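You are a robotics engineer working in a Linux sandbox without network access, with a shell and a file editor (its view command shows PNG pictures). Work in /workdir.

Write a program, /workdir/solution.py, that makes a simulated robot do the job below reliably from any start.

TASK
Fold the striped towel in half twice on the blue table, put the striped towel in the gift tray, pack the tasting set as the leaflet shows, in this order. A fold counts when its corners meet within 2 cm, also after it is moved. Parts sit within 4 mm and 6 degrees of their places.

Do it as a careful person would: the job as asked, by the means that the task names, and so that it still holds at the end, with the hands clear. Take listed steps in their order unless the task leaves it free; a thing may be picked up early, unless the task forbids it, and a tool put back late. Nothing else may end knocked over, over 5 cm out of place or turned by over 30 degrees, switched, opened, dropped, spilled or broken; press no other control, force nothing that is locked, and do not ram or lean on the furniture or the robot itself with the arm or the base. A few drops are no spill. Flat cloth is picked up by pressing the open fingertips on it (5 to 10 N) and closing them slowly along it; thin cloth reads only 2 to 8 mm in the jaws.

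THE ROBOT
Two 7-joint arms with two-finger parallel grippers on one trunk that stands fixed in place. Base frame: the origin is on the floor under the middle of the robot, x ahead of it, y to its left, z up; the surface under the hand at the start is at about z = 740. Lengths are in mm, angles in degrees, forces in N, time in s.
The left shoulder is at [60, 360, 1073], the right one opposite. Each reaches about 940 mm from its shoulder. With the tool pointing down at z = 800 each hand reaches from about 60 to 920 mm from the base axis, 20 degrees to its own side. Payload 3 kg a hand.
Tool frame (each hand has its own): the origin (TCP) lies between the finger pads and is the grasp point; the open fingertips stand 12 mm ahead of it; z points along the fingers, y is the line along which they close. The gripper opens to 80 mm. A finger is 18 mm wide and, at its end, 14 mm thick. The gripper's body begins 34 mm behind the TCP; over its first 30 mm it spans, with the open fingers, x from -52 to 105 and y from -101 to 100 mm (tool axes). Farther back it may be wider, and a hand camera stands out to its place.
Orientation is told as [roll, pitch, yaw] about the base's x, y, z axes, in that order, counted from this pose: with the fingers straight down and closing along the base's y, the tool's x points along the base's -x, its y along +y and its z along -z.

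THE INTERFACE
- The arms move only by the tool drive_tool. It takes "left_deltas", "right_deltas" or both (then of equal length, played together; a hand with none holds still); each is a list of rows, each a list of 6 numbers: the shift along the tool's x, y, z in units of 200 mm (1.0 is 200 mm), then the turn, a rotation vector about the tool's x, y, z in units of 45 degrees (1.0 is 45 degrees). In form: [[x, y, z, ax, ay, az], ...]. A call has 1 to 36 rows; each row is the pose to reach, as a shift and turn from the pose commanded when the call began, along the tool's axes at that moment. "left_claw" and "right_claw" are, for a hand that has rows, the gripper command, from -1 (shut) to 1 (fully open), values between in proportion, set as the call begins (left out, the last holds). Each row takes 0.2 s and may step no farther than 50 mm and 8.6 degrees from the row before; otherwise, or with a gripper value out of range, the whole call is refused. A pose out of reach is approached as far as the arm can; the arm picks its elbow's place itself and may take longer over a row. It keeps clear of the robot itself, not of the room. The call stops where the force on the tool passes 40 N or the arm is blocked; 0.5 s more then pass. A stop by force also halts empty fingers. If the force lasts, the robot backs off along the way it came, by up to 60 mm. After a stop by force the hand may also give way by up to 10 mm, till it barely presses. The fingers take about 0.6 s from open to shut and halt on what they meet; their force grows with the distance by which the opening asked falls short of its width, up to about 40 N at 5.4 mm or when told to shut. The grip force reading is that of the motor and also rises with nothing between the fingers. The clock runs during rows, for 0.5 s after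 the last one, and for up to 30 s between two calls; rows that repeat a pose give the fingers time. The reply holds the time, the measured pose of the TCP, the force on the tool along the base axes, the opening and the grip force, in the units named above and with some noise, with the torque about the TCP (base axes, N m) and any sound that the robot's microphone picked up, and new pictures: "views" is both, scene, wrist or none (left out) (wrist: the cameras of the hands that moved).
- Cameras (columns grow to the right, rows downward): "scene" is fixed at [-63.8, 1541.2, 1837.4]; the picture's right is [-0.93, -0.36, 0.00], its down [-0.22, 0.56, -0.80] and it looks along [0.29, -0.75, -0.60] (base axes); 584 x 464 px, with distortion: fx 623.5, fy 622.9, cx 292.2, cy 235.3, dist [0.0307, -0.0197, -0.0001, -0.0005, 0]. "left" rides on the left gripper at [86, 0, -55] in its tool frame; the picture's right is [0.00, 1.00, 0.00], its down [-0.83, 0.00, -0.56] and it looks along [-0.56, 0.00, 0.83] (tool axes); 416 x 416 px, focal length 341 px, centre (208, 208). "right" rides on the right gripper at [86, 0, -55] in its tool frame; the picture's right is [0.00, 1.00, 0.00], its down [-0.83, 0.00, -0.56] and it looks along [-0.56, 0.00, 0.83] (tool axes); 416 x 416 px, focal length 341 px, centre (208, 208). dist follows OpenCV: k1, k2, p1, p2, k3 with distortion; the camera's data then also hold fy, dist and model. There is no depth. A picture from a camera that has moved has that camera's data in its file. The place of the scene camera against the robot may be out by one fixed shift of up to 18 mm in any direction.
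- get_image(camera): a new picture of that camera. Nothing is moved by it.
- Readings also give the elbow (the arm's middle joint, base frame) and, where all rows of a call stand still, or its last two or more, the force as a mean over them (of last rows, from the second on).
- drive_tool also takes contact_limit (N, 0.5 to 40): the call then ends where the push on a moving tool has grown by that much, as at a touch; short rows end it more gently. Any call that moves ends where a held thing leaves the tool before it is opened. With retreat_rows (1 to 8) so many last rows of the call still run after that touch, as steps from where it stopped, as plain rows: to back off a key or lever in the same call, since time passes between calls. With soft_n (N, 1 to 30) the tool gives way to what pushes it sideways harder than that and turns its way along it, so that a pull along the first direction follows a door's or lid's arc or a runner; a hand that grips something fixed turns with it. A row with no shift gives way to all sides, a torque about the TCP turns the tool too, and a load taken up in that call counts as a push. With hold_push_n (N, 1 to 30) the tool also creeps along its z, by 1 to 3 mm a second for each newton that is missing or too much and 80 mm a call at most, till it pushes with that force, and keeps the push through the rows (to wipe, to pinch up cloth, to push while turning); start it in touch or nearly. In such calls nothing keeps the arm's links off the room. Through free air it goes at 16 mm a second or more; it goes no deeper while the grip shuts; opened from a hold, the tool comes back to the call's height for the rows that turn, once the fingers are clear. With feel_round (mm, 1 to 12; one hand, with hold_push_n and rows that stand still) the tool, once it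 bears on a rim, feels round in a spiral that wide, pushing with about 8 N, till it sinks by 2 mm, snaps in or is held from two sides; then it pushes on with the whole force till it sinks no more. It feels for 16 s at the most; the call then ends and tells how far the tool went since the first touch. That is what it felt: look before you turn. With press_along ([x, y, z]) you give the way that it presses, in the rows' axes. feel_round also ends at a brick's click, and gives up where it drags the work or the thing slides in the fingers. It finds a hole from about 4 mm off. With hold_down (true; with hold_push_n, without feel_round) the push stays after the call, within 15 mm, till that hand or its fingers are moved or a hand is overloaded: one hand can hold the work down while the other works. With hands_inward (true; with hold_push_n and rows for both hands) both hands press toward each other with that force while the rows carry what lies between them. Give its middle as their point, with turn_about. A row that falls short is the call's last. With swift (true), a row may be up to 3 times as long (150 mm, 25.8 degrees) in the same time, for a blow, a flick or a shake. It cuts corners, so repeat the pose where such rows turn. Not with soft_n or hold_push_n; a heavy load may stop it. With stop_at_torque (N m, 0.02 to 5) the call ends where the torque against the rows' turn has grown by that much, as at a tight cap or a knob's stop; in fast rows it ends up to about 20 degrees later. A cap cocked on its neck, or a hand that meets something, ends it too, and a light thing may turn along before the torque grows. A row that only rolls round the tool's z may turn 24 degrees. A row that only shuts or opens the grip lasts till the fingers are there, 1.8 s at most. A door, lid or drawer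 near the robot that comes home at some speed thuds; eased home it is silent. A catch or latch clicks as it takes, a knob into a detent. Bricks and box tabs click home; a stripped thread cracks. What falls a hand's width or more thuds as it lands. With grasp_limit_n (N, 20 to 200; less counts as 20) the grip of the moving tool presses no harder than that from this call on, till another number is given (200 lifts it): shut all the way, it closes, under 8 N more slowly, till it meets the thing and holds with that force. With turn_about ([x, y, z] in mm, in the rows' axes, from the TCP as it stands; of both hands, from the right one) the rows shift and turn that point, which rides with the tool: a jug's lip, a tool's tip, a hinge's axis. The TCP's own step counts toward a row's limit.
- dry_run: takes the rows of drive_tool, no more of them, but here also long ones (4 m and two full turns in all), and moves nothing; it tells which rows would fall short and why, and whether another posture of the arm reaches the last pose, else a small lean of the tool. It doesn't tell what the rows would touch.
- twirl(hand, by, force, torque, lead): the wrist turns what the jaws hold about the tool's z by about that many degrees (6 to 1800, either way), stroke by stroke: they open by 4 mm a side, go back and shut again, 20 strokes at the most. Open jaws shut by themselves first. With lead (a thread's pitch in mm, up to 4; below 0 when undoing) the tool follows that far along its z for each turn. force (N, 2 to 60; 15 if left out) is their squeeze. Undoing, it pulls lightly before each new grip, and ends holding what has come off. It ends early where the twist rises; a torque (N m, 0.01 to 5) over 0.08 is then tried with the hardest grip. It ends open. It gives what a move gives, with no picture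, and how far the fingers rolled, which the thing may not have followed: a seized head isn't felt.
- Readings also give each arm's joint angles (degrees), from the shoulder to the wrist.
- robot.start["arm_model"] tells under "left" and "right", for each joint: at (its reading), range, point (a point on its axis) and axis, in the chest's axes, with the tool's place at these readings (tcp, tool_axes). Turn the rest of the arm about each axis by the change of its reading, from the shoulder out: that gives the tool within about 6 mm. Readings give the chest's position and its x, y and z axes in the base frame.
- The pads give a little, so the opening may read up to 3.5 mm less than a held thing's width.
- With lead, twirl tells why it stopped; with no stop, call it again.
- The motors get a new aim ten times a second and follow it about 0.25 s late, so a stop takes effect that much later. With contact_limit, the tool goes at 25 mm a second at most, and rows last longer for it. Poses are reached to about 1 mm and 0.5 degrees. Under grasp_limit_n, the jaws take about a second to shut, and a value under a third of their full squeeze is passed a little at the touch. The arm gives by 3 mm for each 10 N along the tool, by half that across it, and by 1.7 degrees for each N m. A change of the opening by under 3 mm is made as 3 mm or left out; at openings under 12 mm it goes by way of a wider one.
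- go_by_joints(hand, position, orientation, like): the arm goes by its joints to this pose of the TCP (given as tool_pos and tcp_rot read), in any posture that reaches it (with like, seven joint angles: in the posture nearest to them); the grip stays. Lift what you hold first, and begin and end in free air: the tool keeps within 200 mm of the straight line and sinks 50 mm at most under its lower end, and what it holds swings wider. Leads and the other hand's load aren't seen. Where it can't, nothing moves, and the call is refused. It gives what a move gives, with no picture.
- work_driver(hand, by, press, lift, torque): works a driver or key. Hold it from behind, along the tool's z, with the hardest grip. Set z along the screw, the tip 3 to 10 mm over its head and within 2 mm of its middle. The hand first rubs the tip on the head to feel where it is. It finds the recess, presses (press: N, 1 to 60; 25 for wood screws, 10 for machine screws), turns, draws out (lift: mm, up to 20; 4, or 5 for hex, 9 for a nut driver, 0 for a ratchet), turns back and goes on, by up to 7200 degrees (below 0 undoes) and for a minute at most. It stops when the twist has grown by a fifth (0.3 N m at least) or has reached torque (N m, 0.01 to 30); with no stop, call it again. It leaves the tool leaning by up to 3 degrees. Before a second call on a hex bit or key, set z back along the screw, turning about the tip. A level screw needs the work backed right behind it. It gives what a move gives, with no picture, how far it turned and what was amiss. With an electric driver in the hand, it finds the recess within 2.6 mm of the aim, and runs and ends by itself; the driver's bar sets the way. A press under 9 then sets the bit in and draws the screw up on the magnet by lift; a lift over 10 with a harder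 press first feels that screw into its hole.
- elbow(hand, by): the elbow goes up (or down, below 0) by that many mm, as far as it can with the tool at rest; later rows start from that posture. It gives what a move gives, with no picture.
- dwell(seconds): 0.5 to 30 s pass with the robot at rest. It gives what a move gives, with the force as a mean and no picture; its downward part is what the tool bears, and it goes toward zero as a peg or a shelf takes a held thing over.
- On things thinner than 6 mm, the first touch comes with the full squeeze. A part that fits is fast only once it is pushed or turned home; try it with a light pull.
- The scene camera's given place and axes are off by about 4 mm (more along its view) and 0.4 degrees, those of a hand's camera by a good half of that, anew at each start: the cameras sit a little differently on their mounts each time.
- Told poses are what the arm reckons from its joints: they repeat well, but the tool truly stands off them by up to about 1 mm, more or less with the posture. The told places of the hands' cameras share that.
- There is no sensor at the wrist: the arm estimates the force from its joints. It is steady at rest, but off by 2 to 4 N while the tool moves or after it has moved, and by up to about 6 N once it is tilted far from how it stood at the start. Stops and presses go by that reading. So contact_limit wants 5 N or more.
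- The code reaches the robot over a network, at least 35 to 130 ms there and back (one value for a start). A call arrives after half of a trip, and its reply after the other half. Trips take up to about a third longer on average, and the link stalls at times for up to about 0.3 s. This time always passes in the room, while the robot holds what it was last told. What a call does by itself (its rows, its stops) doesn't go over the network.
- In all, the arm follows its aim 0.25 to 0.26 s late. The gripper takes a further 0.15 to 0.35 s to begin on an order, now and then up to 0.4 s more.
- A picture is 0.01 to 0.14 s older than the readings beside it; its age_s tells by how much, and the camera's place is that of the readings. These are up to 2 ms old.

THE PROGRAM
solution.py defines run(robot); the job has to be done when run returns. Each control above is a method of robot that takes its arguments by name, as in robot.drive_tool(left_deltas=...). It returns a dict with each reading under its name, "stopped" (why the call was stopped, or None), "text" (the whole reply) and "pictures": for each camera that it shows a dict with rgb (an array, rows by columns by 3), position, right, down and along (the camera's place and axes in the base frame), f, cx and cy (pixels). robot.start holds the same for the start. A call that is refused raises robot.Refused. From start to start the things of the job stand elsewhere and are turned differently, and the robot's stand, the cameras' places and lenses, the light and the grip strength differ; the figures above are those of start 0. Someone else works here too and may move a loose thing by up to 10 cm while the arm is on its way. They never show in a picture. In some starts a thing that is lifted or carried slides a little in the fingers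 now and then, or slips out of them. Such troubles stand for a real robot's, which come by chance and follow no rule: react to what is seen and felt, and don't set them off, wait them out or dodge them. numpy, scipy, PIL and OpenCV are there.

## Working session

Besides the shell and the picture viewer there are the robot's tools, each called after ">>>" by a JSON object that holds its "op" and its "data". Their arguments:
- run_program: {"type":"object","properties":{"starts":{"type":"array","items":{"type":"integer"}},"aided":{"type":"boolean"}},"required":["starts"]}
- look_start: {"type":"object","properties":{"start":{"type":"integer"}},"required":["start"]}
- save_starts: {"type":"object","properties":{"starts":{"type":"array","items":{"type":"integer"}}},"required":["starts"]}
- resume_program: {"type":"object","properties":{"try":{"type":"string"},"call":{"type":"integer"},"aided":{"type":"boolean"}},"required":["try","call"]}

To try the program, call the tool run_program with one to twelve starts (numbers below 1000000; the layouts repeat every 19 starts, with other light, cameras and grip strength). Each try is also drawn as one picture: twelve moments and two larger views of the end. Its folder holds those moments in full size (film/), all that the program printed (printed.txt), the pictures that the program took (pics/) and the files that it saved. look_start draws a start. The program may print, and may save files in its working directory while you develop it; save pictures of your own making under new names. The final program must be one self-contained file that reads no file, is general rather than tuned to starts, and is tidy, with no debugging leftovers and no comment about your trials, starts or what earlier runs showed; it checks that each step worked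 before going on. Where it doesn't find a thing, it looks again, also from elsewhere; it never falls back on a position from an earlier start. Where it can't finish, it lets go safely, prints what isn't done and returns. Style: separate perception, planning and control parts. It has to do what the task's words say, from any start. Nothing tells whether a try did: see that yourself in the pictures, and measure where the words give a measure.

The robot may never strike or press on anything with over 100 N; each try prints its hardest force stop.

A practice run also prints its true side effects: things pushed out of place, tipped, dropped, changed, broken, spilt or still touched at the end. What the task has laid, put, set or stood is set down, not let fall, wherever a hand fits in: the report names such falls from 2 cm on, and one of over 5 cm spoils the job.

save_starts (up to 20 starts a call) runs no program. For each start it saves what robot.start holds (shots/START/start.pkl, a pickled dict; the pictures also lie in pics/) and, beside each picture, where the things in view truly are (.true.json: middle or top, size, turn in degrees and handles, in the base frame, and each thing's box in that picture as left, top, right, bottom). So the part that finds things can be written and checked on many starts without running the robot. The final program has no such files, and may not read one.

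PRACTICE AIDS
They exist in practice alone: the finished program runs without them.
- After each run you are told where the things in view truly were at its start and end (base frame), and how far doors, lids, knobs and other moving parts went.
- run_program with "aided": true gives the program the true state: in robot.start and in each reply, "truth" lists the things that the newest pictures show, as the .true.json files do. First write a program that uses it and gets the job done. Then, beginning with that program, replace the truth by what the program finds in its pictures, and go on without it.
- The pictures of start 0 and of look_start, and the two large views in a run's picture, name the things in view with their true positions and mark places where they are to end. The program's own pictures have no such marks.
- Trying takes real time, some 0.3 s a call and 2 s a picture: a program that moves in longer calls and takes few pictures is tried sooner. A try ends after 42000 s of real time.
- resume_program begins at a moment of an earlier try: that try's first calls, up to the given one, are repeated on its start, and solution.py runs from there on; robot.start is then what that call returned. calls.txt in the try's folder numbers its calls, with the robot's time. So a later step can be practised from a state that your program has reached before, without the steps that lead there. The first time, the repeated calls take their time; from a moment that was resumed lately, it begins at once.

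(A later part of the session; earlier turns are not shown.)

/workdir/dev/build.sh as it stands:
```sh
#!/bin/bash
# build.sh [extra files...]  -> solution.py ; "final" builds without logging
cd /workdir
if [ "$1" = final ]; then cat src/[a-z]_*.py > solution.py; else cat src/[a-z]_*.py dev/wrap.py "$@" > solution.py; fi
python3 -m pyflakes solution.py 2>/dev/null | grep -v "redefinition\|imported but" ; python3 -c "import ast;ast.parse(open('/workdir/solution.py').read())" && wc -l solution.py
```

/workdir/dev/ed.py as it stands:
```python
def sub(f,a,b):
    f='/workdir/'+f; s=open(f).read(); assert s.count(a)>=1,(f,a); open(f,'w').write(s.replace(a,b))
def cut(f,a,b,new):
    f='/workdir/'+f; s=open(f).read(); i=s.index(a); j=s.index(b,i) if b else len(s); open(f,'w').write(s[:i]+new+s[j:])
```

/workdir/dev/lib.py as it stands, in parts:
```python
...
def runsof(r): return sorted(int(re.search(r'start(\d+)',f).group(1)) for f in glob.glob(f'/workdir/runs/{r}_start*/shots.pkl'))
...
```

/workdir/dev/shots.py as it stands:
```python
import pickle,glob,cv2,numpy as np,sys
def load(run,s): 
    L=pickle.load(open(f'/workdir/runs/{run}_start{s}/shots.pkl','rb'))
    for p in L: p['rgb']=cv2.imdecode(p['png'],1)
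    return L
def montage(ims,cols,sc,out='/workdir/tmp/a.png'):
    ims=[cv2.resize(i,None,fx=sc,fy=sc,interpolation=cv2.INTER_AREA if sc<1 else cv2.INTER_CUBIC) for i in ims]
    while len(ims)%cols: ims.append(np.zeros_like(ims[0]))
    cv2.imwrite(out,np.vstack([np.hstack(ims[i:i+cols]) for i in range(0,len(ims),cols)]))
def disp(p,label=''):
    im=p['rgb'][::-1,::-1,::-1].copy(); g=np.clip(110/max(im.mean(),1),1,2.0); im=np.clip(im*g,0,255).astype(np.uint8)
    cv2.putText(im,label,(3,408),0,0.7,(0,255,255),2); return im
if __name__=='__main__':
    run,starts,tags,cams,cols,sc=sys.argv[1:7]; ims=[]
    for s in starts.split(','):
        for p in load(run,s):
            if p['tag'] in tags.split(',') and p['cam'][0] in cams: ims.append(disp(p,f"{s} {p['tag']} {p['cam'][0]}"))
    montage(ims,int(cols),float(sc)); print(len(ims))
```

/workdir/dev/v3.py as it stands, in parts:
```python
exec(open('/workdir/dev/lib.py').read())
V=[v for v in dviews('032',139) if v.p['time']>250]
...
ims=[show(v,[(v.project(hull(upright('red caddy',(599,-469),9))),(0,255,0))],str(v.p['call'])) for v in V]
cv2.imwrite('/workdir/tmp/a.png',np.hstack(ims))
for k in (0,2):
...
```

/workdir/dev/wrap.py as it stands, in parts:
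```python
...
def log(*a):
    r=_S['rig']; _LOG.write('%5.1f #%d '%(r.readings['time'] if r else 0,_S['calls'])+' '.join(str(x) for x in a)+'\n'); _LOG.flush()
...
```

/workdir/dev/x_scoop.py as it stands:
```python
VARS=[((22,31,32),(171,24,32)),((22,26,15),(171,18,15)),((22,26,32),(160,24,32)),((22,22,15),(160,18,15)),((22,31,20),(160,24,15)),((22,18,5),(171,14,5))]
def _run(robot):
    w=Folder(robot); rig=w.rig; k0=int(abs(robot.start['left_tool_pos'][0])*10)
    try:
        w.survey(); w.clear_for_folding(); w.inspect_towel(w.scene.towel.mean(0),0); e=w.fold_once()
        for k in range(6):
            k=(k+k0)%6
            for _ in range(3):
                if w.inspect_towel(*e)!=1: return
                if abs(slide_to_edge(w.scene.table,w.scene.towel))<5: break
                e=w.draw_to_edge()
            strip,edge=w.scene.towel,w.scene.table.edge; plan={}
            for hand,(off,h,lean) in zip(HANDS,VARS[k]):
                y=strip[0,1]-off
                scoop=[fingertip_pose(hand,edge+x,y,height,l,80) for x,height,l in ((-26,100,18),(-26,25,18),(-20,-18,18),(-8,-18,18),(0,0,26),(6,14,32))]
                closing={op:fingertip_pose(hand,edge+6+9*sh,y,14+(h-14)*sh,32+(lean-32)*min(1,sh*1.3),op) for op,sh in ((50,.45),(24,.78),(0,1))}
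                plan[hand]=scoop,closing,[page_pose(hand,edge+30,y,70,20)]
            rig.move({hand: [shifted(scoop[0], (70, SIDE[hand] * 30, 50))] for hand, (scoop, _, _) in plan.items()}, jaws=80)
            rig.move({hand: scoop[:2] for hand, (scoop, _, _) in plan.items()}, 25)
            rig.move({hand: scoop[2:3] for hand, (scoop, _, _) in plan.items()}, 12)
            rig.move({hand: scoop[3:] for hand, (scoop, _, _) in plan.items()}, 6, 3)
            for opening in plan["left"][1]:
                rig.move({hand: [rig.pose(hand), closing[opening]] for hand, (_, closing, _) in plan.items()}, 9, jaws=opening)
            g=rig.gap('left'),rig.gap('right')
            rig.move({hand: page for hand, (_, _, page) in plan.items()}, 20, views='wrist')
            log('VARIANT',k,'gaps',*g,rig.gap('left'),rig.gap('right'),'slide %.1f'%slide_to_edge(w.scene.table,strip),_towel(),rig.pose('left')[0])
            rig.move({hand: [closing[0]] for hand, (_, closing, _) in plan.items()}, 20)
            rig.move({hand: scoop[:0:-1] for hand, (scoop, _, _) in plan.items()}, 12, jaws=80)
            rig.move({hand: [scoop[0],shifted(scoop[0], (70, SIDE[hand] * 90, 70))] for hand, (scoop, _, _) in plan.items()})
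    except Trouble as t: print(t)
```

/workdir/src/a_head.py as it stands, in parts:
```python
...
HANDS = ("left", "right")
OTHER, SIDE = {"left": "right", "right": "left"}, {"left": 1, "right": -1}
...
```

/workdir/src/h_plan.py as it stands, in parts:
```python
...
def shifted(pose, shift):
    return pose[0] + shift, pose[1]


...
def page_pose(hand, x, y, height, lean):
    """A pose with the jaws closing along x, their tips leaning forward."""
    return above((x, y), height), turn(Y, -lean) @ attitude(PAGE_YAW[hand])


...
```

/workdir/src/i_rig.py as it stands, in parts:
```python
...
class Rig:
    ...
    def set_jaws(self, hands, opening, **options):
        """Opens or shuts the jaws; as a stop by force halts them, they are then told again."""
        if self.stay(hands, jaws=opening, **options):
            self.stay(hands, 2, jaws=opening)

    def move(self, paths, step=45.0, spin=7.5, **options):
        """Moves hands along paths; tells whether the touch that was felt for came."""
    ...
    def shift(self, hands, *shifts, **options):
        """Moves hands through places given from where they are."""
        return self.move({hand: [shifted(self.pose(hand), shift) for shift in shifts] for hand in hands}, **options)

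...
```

>>> {"op": "run_program", "data": {"starts": [137,136,142,135,139,140,143,145], "aided": true}}

```text
start 137: the program ran to its end; ended at 245 s after 126 calls; force stops 1, the hardest at 40 N; side effects: set towel is still touched; picture: runs/037_start137/film.png
truly, at the start (base frame, mm): striped towel middle [505.0, -68.0, 741.0], its own corners [[346.0, 121.0, 741.0], [368.0, -273.0, 742.0], [664.0, -257.0, 741.0], [643.0, 136.0, 744.0]], 100% lying open; blue table top [690.0, -90.0, 740.0], turned -90.0 degrees; gift tray top [621.0, -470.0, 745.0], turned 68.0 degrees; gift tray middle [590.0, -457.0, 752.0], turned 68.0 degrees; tea caddy middle [648.0, 158.0, 772.0], turned -125.0 degrees; tea caddy middle [740.0, 321.0, 772.0], turned 109.0 degrees; tasting cup middle [838.0, 192.0, 765.0], turned 115.0 degrees; cup infuser middle [656.0, 290.0, 760.0], turned -70.0 degrees; cup lid middle [568.0, 438.0, 752.0], turned -112.0 degrees; caddy lid middle [508.0, 283.0, 749.0], turned -110.0 degrees; caddy lid middle [521.0, 174.0, 749.0], turned -105.0 degrees
truly, at the end (base frame, mm): striped towel middle [473.0, -35.0, 743.0], its own corners [[328.0, 51.0, 766.0], [333.0, 52.0, 762.0], [621.0, 63.0, 741.0], [615.0, 62.0, 743.0]], 50% lying open; blue table top [690.0, -90.0, 740.0], turned -90.0 degrees; gift tray top [621.0, -470.0, 745.0], turned 68.0 degrees; gift tray middle [590.0, -457.0, 752.0], turned 68.0 degrees; tea caddy middle [690.0, 420.0, 772.0], turned -101.0 degrees; tea caddy middle [740.0, 321.0, 772.0], turned 109.0 degrees; tasting cup middle [838.0, 192.0, 765.0], turned 115.0 degrees; cup infuser middle [656.0, 290.0, 760.0], turned -70.0 degrees; cup lid middle [568.0, 438.0, 752.0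], turned -112.0 degrees; caddy lid middle [508.0, 283.0, 749.0], turned -110.0 degrees; caddy lid middle [420.0, 204.0, 749.0], turned -106.0 degrees
t245 stopped in row 7 (right hand): the force on the tool passed its limit at 40 N (the readings are from after the stop)

start 136: the program ran to its end; ended at 129 s after 65 calls; force stops 1, the hardest at 40 N; side effects: set towel is still touched; picture: runs/037_start136/film.png
truly, at the start (base frame, mm): striped towel middle [510.0, -90.0, 741.0], its own corners [[361.0, 106.0, 741.0], [363.0, -288.0, 742.0], [660.0, -287.0, 741.0], [658.0, 108.0, 741.0]], 98% lying open; blue table top [640.0, -90.0, 740.0], turned -90.0 degrees; gift tray top [531.0, -505.0, 745.0], turned -107.0 degrees; gift tray middle [563.0, -515.0, 752.0], turned -107.0 degrees; tea caddy middle [681.0, 223.0, 772.0], turned 96.0 degrees; tea caddy middle [605.0, 367.0, 772.0], turned 143.0 degrees; tasting cup middle [552.0, 183.0, 765.0], turned 32.0 degrees; cup infuser middle [382.0, 297.0, 760.0], turned 85.0 degrees; cup lid middle [706.0, 382.0, 752.0], turned 126.0 degrees; caddy lid middle [506.0, 289.0, 749.0], turned -94.0 degrees; caddy lid middle [466.0, 153.0, 749.0], turned -107.0 degrees
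truly, at the end (base frame, mm): striped towel middle [422.0, -37.0, 742.0], its own corners [[280.0, 58.0, 765.0], [281.0, 52.0, 760.0], [571.0, 57.0, 741.0], [571.0, 60.0, 743.0]], 51% lying open; blue table top [640.0, -90.0, 740.0], turned -90.0 degrees; gift tray top [531.0, -505.0, 745.0], turned -107.0 degrees; gift tray middle [563.0, -515.0, 752.0], turned -107.0 degrees; tea caddy middle [681.0, 223.0, 772.0], turned 96.0 degrees; tea caddy middle [605.0, 367.0, 772.0], turned 143.0 degrees; tasting cup middle [582.0, 204.0, 765.0], turned 35.0 degrees; cup infuser middle [382.0, 297.0, 760.0], turned 85.0 degrees; cup lid middle [706.0, 382.0, 752.0], turned 126.0 degrees; caddy lid middle [506.0, 289.0, 749.0], turned -94.0 degrees; caddy lid middle [437.0, 205.0, 749.0], turned -113.0 degrees
t129 stopped in row 7 (left hand): the force on the tool passed its limit at 40 N (the readings are from after the stop)

start 142: the program ran to its end; ended at 95 s after 41 calls; force stops 1, the hardest at 40 N; side effects: set towel is still touched; picture: runs/037_start142/film.png
truly, at the start (base frame, mm): striped towel middle [510.0, 10.0, 741.0], its own corners [[361.0, 206.0, 741.0], [363.0, -188.0, 742.0], [660.0, -187.0, 741.0], [658.0, 208.0, 741.0]], 98% lying open; blue table top [640.0, 10.0, 740.0], turned -90.0 degrees; gift tray top [538.0, -367.0, 745.0], turned -87.0 degrees; gift tray middle [572.0, -365.0, 752.0], turned -87.0 degrees; tea caddy middle [561.0, 301.0, 772.0], turned 159.0 degrees; tea caddy middle [667.0, 430.0, 772.0], turned 61.0 degrees; tasting cup middle [654.0, 307.0, 765.0], turned 111.0 degrees; cup infuser middle [372.0, 396.0, 760.0], turned 171.0 degrees; cup lid middle [535.0, 427.0, 752.0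], turned 172.0 degrees; caddy lid middle [449.0, 398.0, 749.0], turned -87.0 degrees; caddy lid middle [423.0, 310.0, 749.0], turned -94.0 degrees; leaflet middle [813.0, 10.0, 873.0], turned -100.0 degrees
truly, at the end (base frame, mm): striped towel middle [421.0, -10.0, 742.0], its own corners [[333.0, 88.0, 744.0], [280.0, 84.0, 761.0], [570.0, 82.0, 741.0], [570.0, 85.0, 743.0]], 50% lying open; blue table top [640.0, 10.0, 740.0], turned -90.0 degrees; gift tray top [538.0, -367.0, 745.0], turned -87.0 degrees; gift tray middle [572.0, -365.0, 752.0], turned -87.0 degrees; tea caddy middle [561.0, 301.0, 772.0], turned 159.0 degrees; tea caddy middle [667.0, 430.0, 772.0], turned 61.0 degrees; tasting cup middle [654.0, 307.0, 765.0], turned 111.0 degrees; cup infuser middle [372.0, 396.0, 760.0], turned 171.0 degrees; cup lid middle [535.0, 427.0, 752.0], turned 172.0 degrees; caddy lid middle [449.0, 398.0, 749.0], turned -87.0 degrees; caddy lid middle [423.0, 310.0, 749.0], turned -94.0 degrees
t95 stopped in row 7 (left hand): the force on the tool passed its limit at 40 N (the readings are from after the stop)

start 135: the program ran to its end; ended at 112 s after 53 calls; force stops 1, the hardest at 40 N; side effects: set towel is still touched; picture: runs/037_start135/film.png
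truly, at the start (base frame, mm): striped towel middle [543.0, 77.0, 741.0], its own corners [[394.0, 273.0, 741.0], [397.0, -121.0, 742.0], [693.0, -119.0, 741.0], [690.0, 275.0, 741.0]], 98% lying open; gift tray top [589.0, -308.0, 745.0], turned 82.0 degrees; gift tray middle [555.0, -304.0, 752.0], turned 82.0 degrees; tea caddy middle [617.0, 555.0, 772.0], turned 28.0 degrees; tea caddy middle [761.0, 228.0, 772.0], turned 46.0 degrees; tasting cup middle [635.0, 384.0, 765.0], turned 33.0 degrees; cup infuser middle [739.0, 389.0, 760.0], turned -13.0 degrees; cup lid middle [530.0, 530.0, 752.0], turned -148.0 degrees; caddy lid middle [540.0, 430.0, 749.0], turned -70.0 degrees; caddy lid middle [517.0, 330.0, 749.0], turned -98.0 degrees; samples carton middle [925.0, -380.0, 805.0], turned -93.0 degrees; leaflet middle [921.0, 46.0, 873.0], turned -89.0 degrees
truly, at the end (base frame, mm): striped towel middle [475.0, 21.0, 742.0], its own corners [[333.0, 115.0, 761.0], [335.0, 112.0, 755.0], [624.0, 116.0, 741.0], [623.0, 119.0, 743.0]], 51% lying open; blue table top [690.0, 60.0, 740.0], turned -90.0 degrees; gift tray top [589.0, -308.0, 745.0], turned 82.0 degrees; gift tray middle [555.0, -304.0, 752.0], turned 82.0 degrees; tea caddy middle [617.0, 555.0, 772.0], turned 28.0 degrees; tea caddy middle [762.0, 510.0, 772.0], turned 39.0 degrees; tasting cup middle [635.0, 384.0, 765.0], turned 33.0 degrees; cup infuser middle [739.0, 389.0, 760.0], turned -13.0 degrees; cup lid middle [530.0, 530.0, 752.0], turned -148.0 degrees; caddy lid middle [540.0, 430.0, 749.0], turned -70.0 degrees; caddy lid middle [517.0, 330.0, 749.0], turned -98.0 degrees
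truly, parts that move: gummed tape dispenser feed button slides from 0 (shut) to 4 (open) mm: -0 at the start, -0 to -0 on the way, -0 at the end
t112 stopped in row 7 (left hand): the force on the tool passed its limit at 40 N (the readings are from after the stop)

start 139: the program ran to its end; ended at 109 s after 53 calls; force stops 1, the hardest at 40 N; side effects: set towel is still touched; picture: runs/037_start139/film.png
truly, at the start (base frame, mm): striped towel middle [550.0, -78.0, 741.0], its own corners [[409.0, 124.0, 741.0], [396.0, -270.0, 742.0], [692.0, -281.0, 741.0], [706.0, 114.0, 741.0]], 99% lying open; blue table top [690.0, -90.0, 740.0], turned -90.0 degrees; gift tray top [614.0, -442.0, 745.0], turned 175.0 degrees; gift tray middle [611.0, -476.0, 752.0], turned 175.0 degrees; tea caddy middle [688.0, 319.0, 772.0], turned 148.0 degrees; tea caddy middle [731.0, 169.0, 772.0], turned 85.0 degrees; tasting cup middle [617.0, 225.0, 765.0], turned 20.0 degrees; cup infuser middle [557.0, 390.0, 760.0], turned -173.0 degrees; cup lid middle [779.0, 264.0, 752.0], turned -161.0 degrees; caddy lid middle [514.0, 283.0, 749.0], turned -107.0 degrees; caddy lid middle [525.0, 195.0, 749.0], turned -95.0 degrees; leaflet middle [891.0, -85.0, 873.0], turned -94.0 degrees; samples carton middle [925.0, -530.0, 805.0], turned -93.0 degrees
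truly, at the end (base frame, mm): striped towel middle [473.0, -37.0, 742.0], its own corners [[334.0, 55.0, 767.0], [334.0, 53.0, 761.0], [621.0, 58.0, 741.0], [621.0, 61.0, 743.0]], 51% lying open; blue table top [690.0, -90.0, 740.0], turned -90.0 degrees; gift tray top [614.0, -442.0, 745.0], turned 175.0 degrees; gift tray middle [611.0, -476.0, 752.0], turned 175.0 degrees; tea caddy middle [688.0, 319.0, 772.0], turned 148.0 degrees; tea caddy middle [780.0, 385.0, 772.0], turned 103.0 degrees; tasting cup middle [617.0, 225.0, 765.0], turned 20.0 degrees; cup lid middle [779.0, 264.0, 752.0], turned -161.0 degrees; caddy lid middle [525.0, 195.0, 749.0], turned -95.0 degrees
t109 stopped in row 7 (right hand): the force on the tool passed its limit at 40 N (the readings are from after the stop)

start 140: the program ran to its end; ended at 96 s after 41 calls; force stops 1, the hardest at 40 N; side effects: set towel is still touched; picture: runs/037_start140/film.png
truly, at the start (base frame, mm): striped towel middle [510.0, -40.0, 741.0], its own corners [[361.0, 156.0, 741.0], [363.0, -238.0, 742.0], [660.0, -237.0, 741.0], [658.0, 158.0, 741.0]], 98% lying open; blue table top [640.0, -40.0, 740.0], turned -90.0 degrees; gift tray top [487.0, -448.0, 745.0], turned -3.0 degrees; gift tray middle [489.0, -414.0, 752.0], turned -3.0 degrees; tea caddy middle [756.0, 239.0, 772.0], turned 131.0 degrees; tea caddy middle [406.0, 446.0, 772.0], turned 97.0 degrees; tasting cup middle [369.0, 287.0, 765.0], turned -177.0 degrees; cup infuser middle [614.0, 254.0, 760.0], turned 91.0 degrees; cup lid middle [839.0, 297.0, 752.0], turned -2.0 degrees; caddy lid middle [505.0, 350.0, 749.0], turned -94.0 degrees; caddy lid middle [455.0, 198.0, 749.0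], turned -71.0 degrees; leaflet middle [857.0, -82.0, 873.0], turned -86.0 degrees
truly, at the end (base frame, mm): striped towel middle [424.0, -39.0, 742.0], its own corners [[281.0, 57.0, 761.0], [284.0, 55.0, 756.0], [573.0, 55.0, 741.0], [572.0, 58.0, 743.0]], 50% lying open; blue table top [640.0, -40.0, 740.0], turned -90.0 degrees; gift tray top [487.0, -448.0, 745.0], turned -3.0 degrees; gift tray middle [489.0, -414.0, 752.0], turned -3.0 degrees; tea caddy middle [756.0, 239.0, 772.0], turned 131.0 degrees; tea caddy middle [406.0, 446.0, 772.0], turned 97.0 degrees; tasting cup middle [369.0, 287.0, 765.0], turned -177.0 degrees; cup infuser middle [614.0, 254.0, 760.0], turned 91.0 degrees; cup lid middle [839.0, 297.0, 752.0], turned -2.0 degrees; caddy lid middle [505.0, 350.0, 749.0], turned -94.0 degrees; caddy lid middle [455.0, 198.0, 749.0], turned -71.0 degrees
t96 stopped in row 7 (right hand): the force on the tool passed its limit at 40 N (the readings are from after the stop)

start 143: the program ran to its end; ended at 88 s after 41 calls; force stops 1, the hardest at 40 N; side effects: set towel is still touched; picture: runs/037_start143/film.png
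truly, at the start (base frame, mm): striped towel middle [593.0, 26.0, 741.0], its own corners [[461.0, 234.0, 741.0], [430.0, -159.0, 742.0], [726.0, -183.0, 741.0], [757.0, 211.0, 741.0]], 100% lying open; gift tray top [576.0, -384.0, 745.0], turned -63.0 degrees; gift tray middle [607.0, -369.0, 752.0], turned -63.0 degrees; tea caddy middle [883.0, 359.0, 772.0], turned 12.0 degrees; tea caddy middle [644.0, 496.0, 772.0], turned 168.0 degrees; tasting cup middle [769.0, 434.0, 765.0], turned 79.0 degrees; cup infuser middle [404.0, 291.0, 760.0], turned 53.0 degrees; cup lid middle [418.0, 462.0, 752.0], turned -25.0 degrees; caddy lid middle [620.0, 375.0, 749.0], turned -79.0 degrees; caddy lid middle [523.0, 284.0, 749.0], turned -108.0 degrees; samples carton middle [925.0, -430.0, 805.0], turned -93.0 degrees; leaflet middle [901.0, 35.0, 873.0], turned -89.0 degrees
truly, at the end (base frame, mm): striped towel middle [469.0, 7.0, 742.0], its own corners [[376.0, 102.0, 748.0], [326.0, 94.0, 765.0], [613.0, 106.0, 741.0], [613.0, 109.0, 743.0]], 50% lying open; blue table top [690.0, 10.0, 740.0], turned -90.0 degrees; gift tray middle [607.0, -369.0, 752.0], turned -63.0 degrees; tea caddy middle [883.0, 359.0, 772.0], turned 12.0 degrees; tea caddy middle [644.0, 496.0, 772.0], turned 168.0 degrees; tasting cup middle [769.0, 434.0, 765.0], turned 79.0 degrees; cup infuser middle [404.0, 291.0, 760.0], turned 53.0 degrees; cup lid middle [418.0, 462.0, 752.0], turned -25.0 degrees; caddy lid middle [620.0, 375.0, 749.0], turned -79.0 degrees; caddy lid middle [523.0, 284.0, 749.0], turned -108.0 degrees
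t88 stopped in row 7 (left hand): the force on the tool passed its limit at 40 N (the readings are from after the stop)

start 145: the program ran to its end; ended at 124 s after 61 calls; force stops 1, the hardest at 40 N; side effects: set towel is still touched; picture: runs/037_start145/film.png
truly, at the start (base frame, mm): striped towel middle [510.0, -40.0, 741.0], its own corners [[361.0, 156.0, 741.0], [363.0, -238.0, 742.0], [660.0, -237.0, 741.0], [658.0, 158.0, 741.0]], 98% lying open; blue table top [640.0, -40.0, 740.0], turned -90.0 degrees; gift tray top [459.0, -408.0, 745.0], turned -177.0 degrees; gift tray middle [460.0, -442.0, 752.0], turned -177.0 degrees; tea caddy middle [604.0, 422.0, 772.0], turned -31.0 degrees; tea caddy middle [659.0, 204.0, 772.0], turned 99.0 degrees; tasting cup middle [695.0, 324.0, 765.0], turned -172.0 degrees; cup infuser middle [354.0, 463.0, 760.0], turned 32.0 degrees; cup lid middle [553.0, 200.0, 752.0], turned -127.0 degrees; caddy lid middle [444.0, 305.0, 749.0], turned -89.0 degrees; caddy lid middle [393.0, 209.0, 749.0], turned -94.0 degrees; leaflet middle [844.0, -25.0, 873.0], turned -93.0 degrees
truly, at the end (base frame, mm): striped towel middle [419.0, -41.0, 743.0], its own corners [[285.0, 65.0, 760.0], [285.0, 61.0, 758.0], [574.0, 43.0, 741.0], [574.0, 45.0, 743.0]], 50% lying open; blue table top [640.0, -40.0, 740.0], turned -90.0 degrees; gift tray top [459.0, -408.0, 745.0], turned -177.0 degrees; gift tray middle [460.0, -442.0, 752.0], turned -177.0 degrees; tea caddy middle [604.0, 422.0, 772.0], turned -31.0 degrees; tea caddy middle [659.0, 204.0, 772.0], turned 99.0 degrees; tasting cup middle [695.0, 324.0, 765.0], turned -172.0 degrees; cup infuser middle [354.0, 463.0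, 760.0], turned 32.0 degrees; cup lid middle [553.0, 200.0, 752.0], turned -127.0 degrees; caddy lid middle [444.0, 305.0, 749.0], turned -89.0 degrees; caddy lid middle [393.0, 209.0, 749.0], turned -94.0 degrees
t124 stopped in row 7 (right hand): the force on the tool passed its limit at 40 N (the readings are from after the stop)
```

```bash
cd /workdir && grep "VARIANT" runs/037_start*/log.txt | cut -c9-230; grep -m1 -A0 "pinch (\|find_cloth \[" runs/037_start137/log.txt >/dev/null; for s in 137 136 142 135 139 140 143 145; do grep -A3 "pinch ('left" runs/037_start$s/log.txt | grep -m1 find_cloth | sed 's/.*TRUE//' ; done; cat > dev/v4.py <<'E'
exec(open('/workdir/dev/lib.py').read())
run=sys.argv[1]; out={}
for s in runsof(run):
    t=open(f'/workdir/runs/{run}_start{s}/log.txt').read()
    for c,k in re.findall(r'#(\d+) VARIANT (\d)',t):
        for p in load(run,s):
            if p['call']==int(c):
                im=np.clip(p['rgb'][::-1,::-1,::-1][0:220,128:288]*110./np.median(p['rgb']),0,255).astype(np.uint8).copy()
                cv2.putText(im,'%d V%s %s%.1f'%(s,k,p['cam'][0],p['gap']),(2,212),0,.5,(0,255,255),1); out.setdefault(p['cam'],{}).setdefault(int(k),[]).append(im)
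for cam,d in out.items():
    n=max(map(len,d.values()))
    cv2.imwrite(f'/workdir/tmp/{cam}.png',np.vstack([np.hstack(d[k]+[d[k][0]*0]*(n-len(d[k]))) for k in sorted(d)]))
cv2.imwrite('/workdir/tmp/a.png',np.hstack([cv2.imread(f'/workdir/tmp/{c}.png') for c in HANDS]))
E
python3 dev/v4.py 037
```

```text
_start135/log.txt:109.6 #51 VARIANT 4 gaps 2.5 2.6 2.5 2.6 slide -3.6 TRUE [[369, 111, 811], [369, 108, 808], [624, 116, 741], [623, 119, 743]] pairs 4 4 all 264 [369.4  94.  809.4]
_start136/log.txt:125.6 #63 VARIANT 0 gaps 2.5 2.5 2.5 2.5 slide -1.9 TRUE [[320, 49, 813], [320, 47, 811], [571, 57, 741], [571, 60, 743]] pairs 3 4 all 261 [320.5  39.  810.6]
_start137/log.txt:143.4 #72 VARIANT 5 gaps 3.0 2.6 2.6 2.6 slide -1.1 TRUE [[365, 46, 825], [367, 48, 817], [623, 61, 741], [617, 61, 743]] pairs 8 6 all 272 [369.7  41.3 810.6]
_start137/log.txt:168.3 #85 VARIANT 0 gaps 2.6 2.6 2.6 2.6 slide -1.4 TRUE [[368, 43, 816], [369, 45, 811], [621, 63, 741], [615, 62, 743]] pairs 5 6 all 265 [370.   39.6 810.4]
_start137/log.txt:193.0 #98 VARIANT 1 gaps 2.6 2.6 2.6 2.6 slide -1.5 TRUE [[365, 40, 823], [366, 44, 816], [621, 63, 741], [615, 62, 743]] pairs 8 6 all 270 [368.6  41.1 810.3]
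_start137/log.txt:217.9 #111 VARIANT 2 gaps 2.6 2.6 2.6 2.6 slide -1.4 TRUE [[367, 42, 820], [369, 46, 813], [621, 63, 741], [615, 62, 743]] pairs 8 6 all 267 [370.1  40.7 810.8]
_start137/log.txt:242.1 #124 VARIANT 3 gaps 2.6 2.6 2.6 2.6 slide -1.6 TRUE [[366, 45, 821], [368, 49, 814], [621, 63, 741], [615, 62, 743]] pairs 8 6 all 268 [369.7  41.  809.7]
_start139/log.txt:105.6 #51 VARIANT 2 gaps 2.5 2.5 2.5 2.5 slide -1.1 TRUE [[368, 51, 816], [369, 49, 814], [621, 58, 741], [621, 61, 743]] pairs 3 4 all 264 [370.1  38.8 809.5]
_start140/log.txt: 92.2 #39 VARIANT 2 gaps 2.7 2.5 2.5 2.4 slide -2.0 TRUE [[320, 52, 812], [320, 51, 809], [573, 55, 741], [572, 58, 743]] pairs 3 4 all 263 [319.9  36.3 809.4]
_start142/log.txt: 91.7 #39 VARIANT 3 gaps 1.9 1.8 1.9 1.8 slide -2.1 TRUE [[365, 82, 750], [318, 77, 816], [571, 84, 741], [571, 86, 743]] pairs 81 3 all 264 [320.   60.5 810.6]
_start143/log.txt: 85.1 #39 VARIANT 3 gaps 2.6 1.9 2.6 1.9 slide -2.8 TRUE [[370, 92, 810], [369, 92, 810], [613, 106, 741], [613, 109, 743]] pairs 1 4 all 254 [369.9  79.8 809.2]
_start145/log.txt: 83.9 #39 VARIANT 2 gaps 1.9 0.0 1.9 0.0 slide -2.1 TRUE [[360, 56, 756], [321, 51, 811], [574, 56, 741], [574, 59, 743]] pairs 68 4 all 263 [321.4  38.9 810. ]
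_start145/log.txt:121.1 #59 VARIANT 3 gaps 2.6 3.0 2.6 3.0 slide 3.4 TRUE [[318, 54, 817], [319, 52, 815], [574, 43, 741], [574, 46, 743]] pairs 3 4 all 267 [321.   43.2 809.9]
 [[372, 61, 743], [376, 58, 741], [674, 60, 741], [668, 59, 743]] pairs 5 6 all 302 
 [[325, 61, 743], [327, 58, 741], [624, 57, 741], [624, 60, 743]] pairs 4 4 all 299 
 [[324, 86, 743], [326, 83, 741], [623, 84, 741], [623, 87, 743]] pairs 4 4 all 299 
 [[377, 118, 743], [378, 114, 741], [676, 112, 741], [675, 115, 743]] pairs 5 4 all 299 
 [[376, 60, 743], [377, 57, 741], [674, 58, 741], [674, 61, 743]] pairs 4 4 all 298 
 [[325, 60, 743], [327, 58, 741], [624, 56, 741], [624, 59, 743]] pairs 3 4 all 299 
 [[373, 102, 743], [375, 98, 741], [672, 100, 741], [672, 103, 743]] pairs 5 4 all 299 
 [[325, 61, 743], [327, 59, 741], [624, 58, 741], [624, 61, 743]] pairs 3 4 all 299 
```

View /workdir/tmp/a.png

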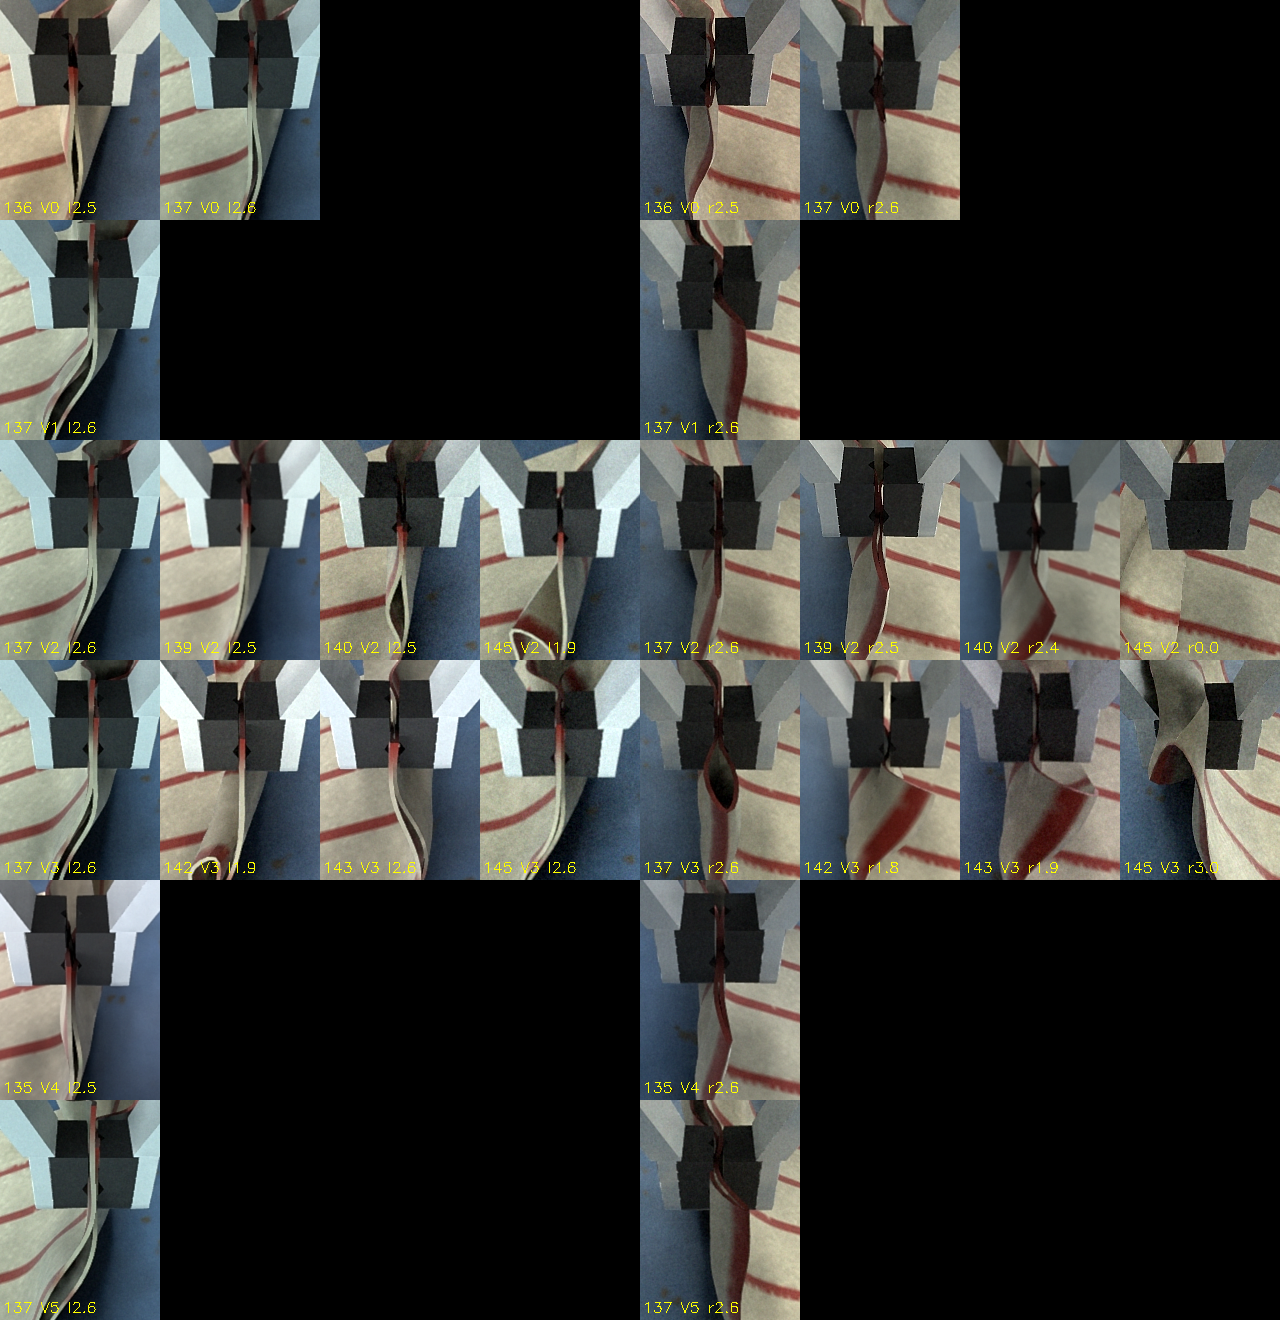

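```bash
cd /workdir && python3 - <<'E'
exec(open('dev/ed.py').read())
f='dev/x_scoop.py'
cut(f,'VARS=','def _run','VARS=[(6,16,32),(6,24,32),(2,18,32),(10,26,32),(5,20,40),(-1,11,32)]\n')
sub(f,'''            for hand,(off,h,lean) in zip(HANDS,VARS[k]):
                y=strip[0,1]-off''','''            for hand,off in zip(HANDS,(22,171)):
                y=strip[0,1]-off; xf,h,lean=VARS[k]; x0,h0=min(xf,6),min(h,14)''')
sub(f,'(0,0,26),(6,14,32))','(min(0,x0-3),0,26),(x0,h0,lean))')
sub(f,'edge+6+9*sh,y,14+(h-14)*sh,32+(lean-32)*min(1,sh*1.3),op)','edge+x0+(xf-x0)*sh,y,h0+(h-h0)*sh,lean,op)')
sub(f,'page_pose(hand,edge+30,y,70,20)','page_pose(hand,edge+15,y,55,25)')
cut(f,'            rig.move({hand: scoop[:0:-1]','    except','''            rig.set_jaws(HANDS,80); rig.shift(HANDS,Z*90,step=25)
            rig.move({hand: [shifted(scoop[0], (70, SIDE[hand] * 90, 70))] for hand, (scoop, _, _) in plan.items()})
''')
E
dev/build.sh dev/x_scoop.py
```

```text
1821 solution.py
```

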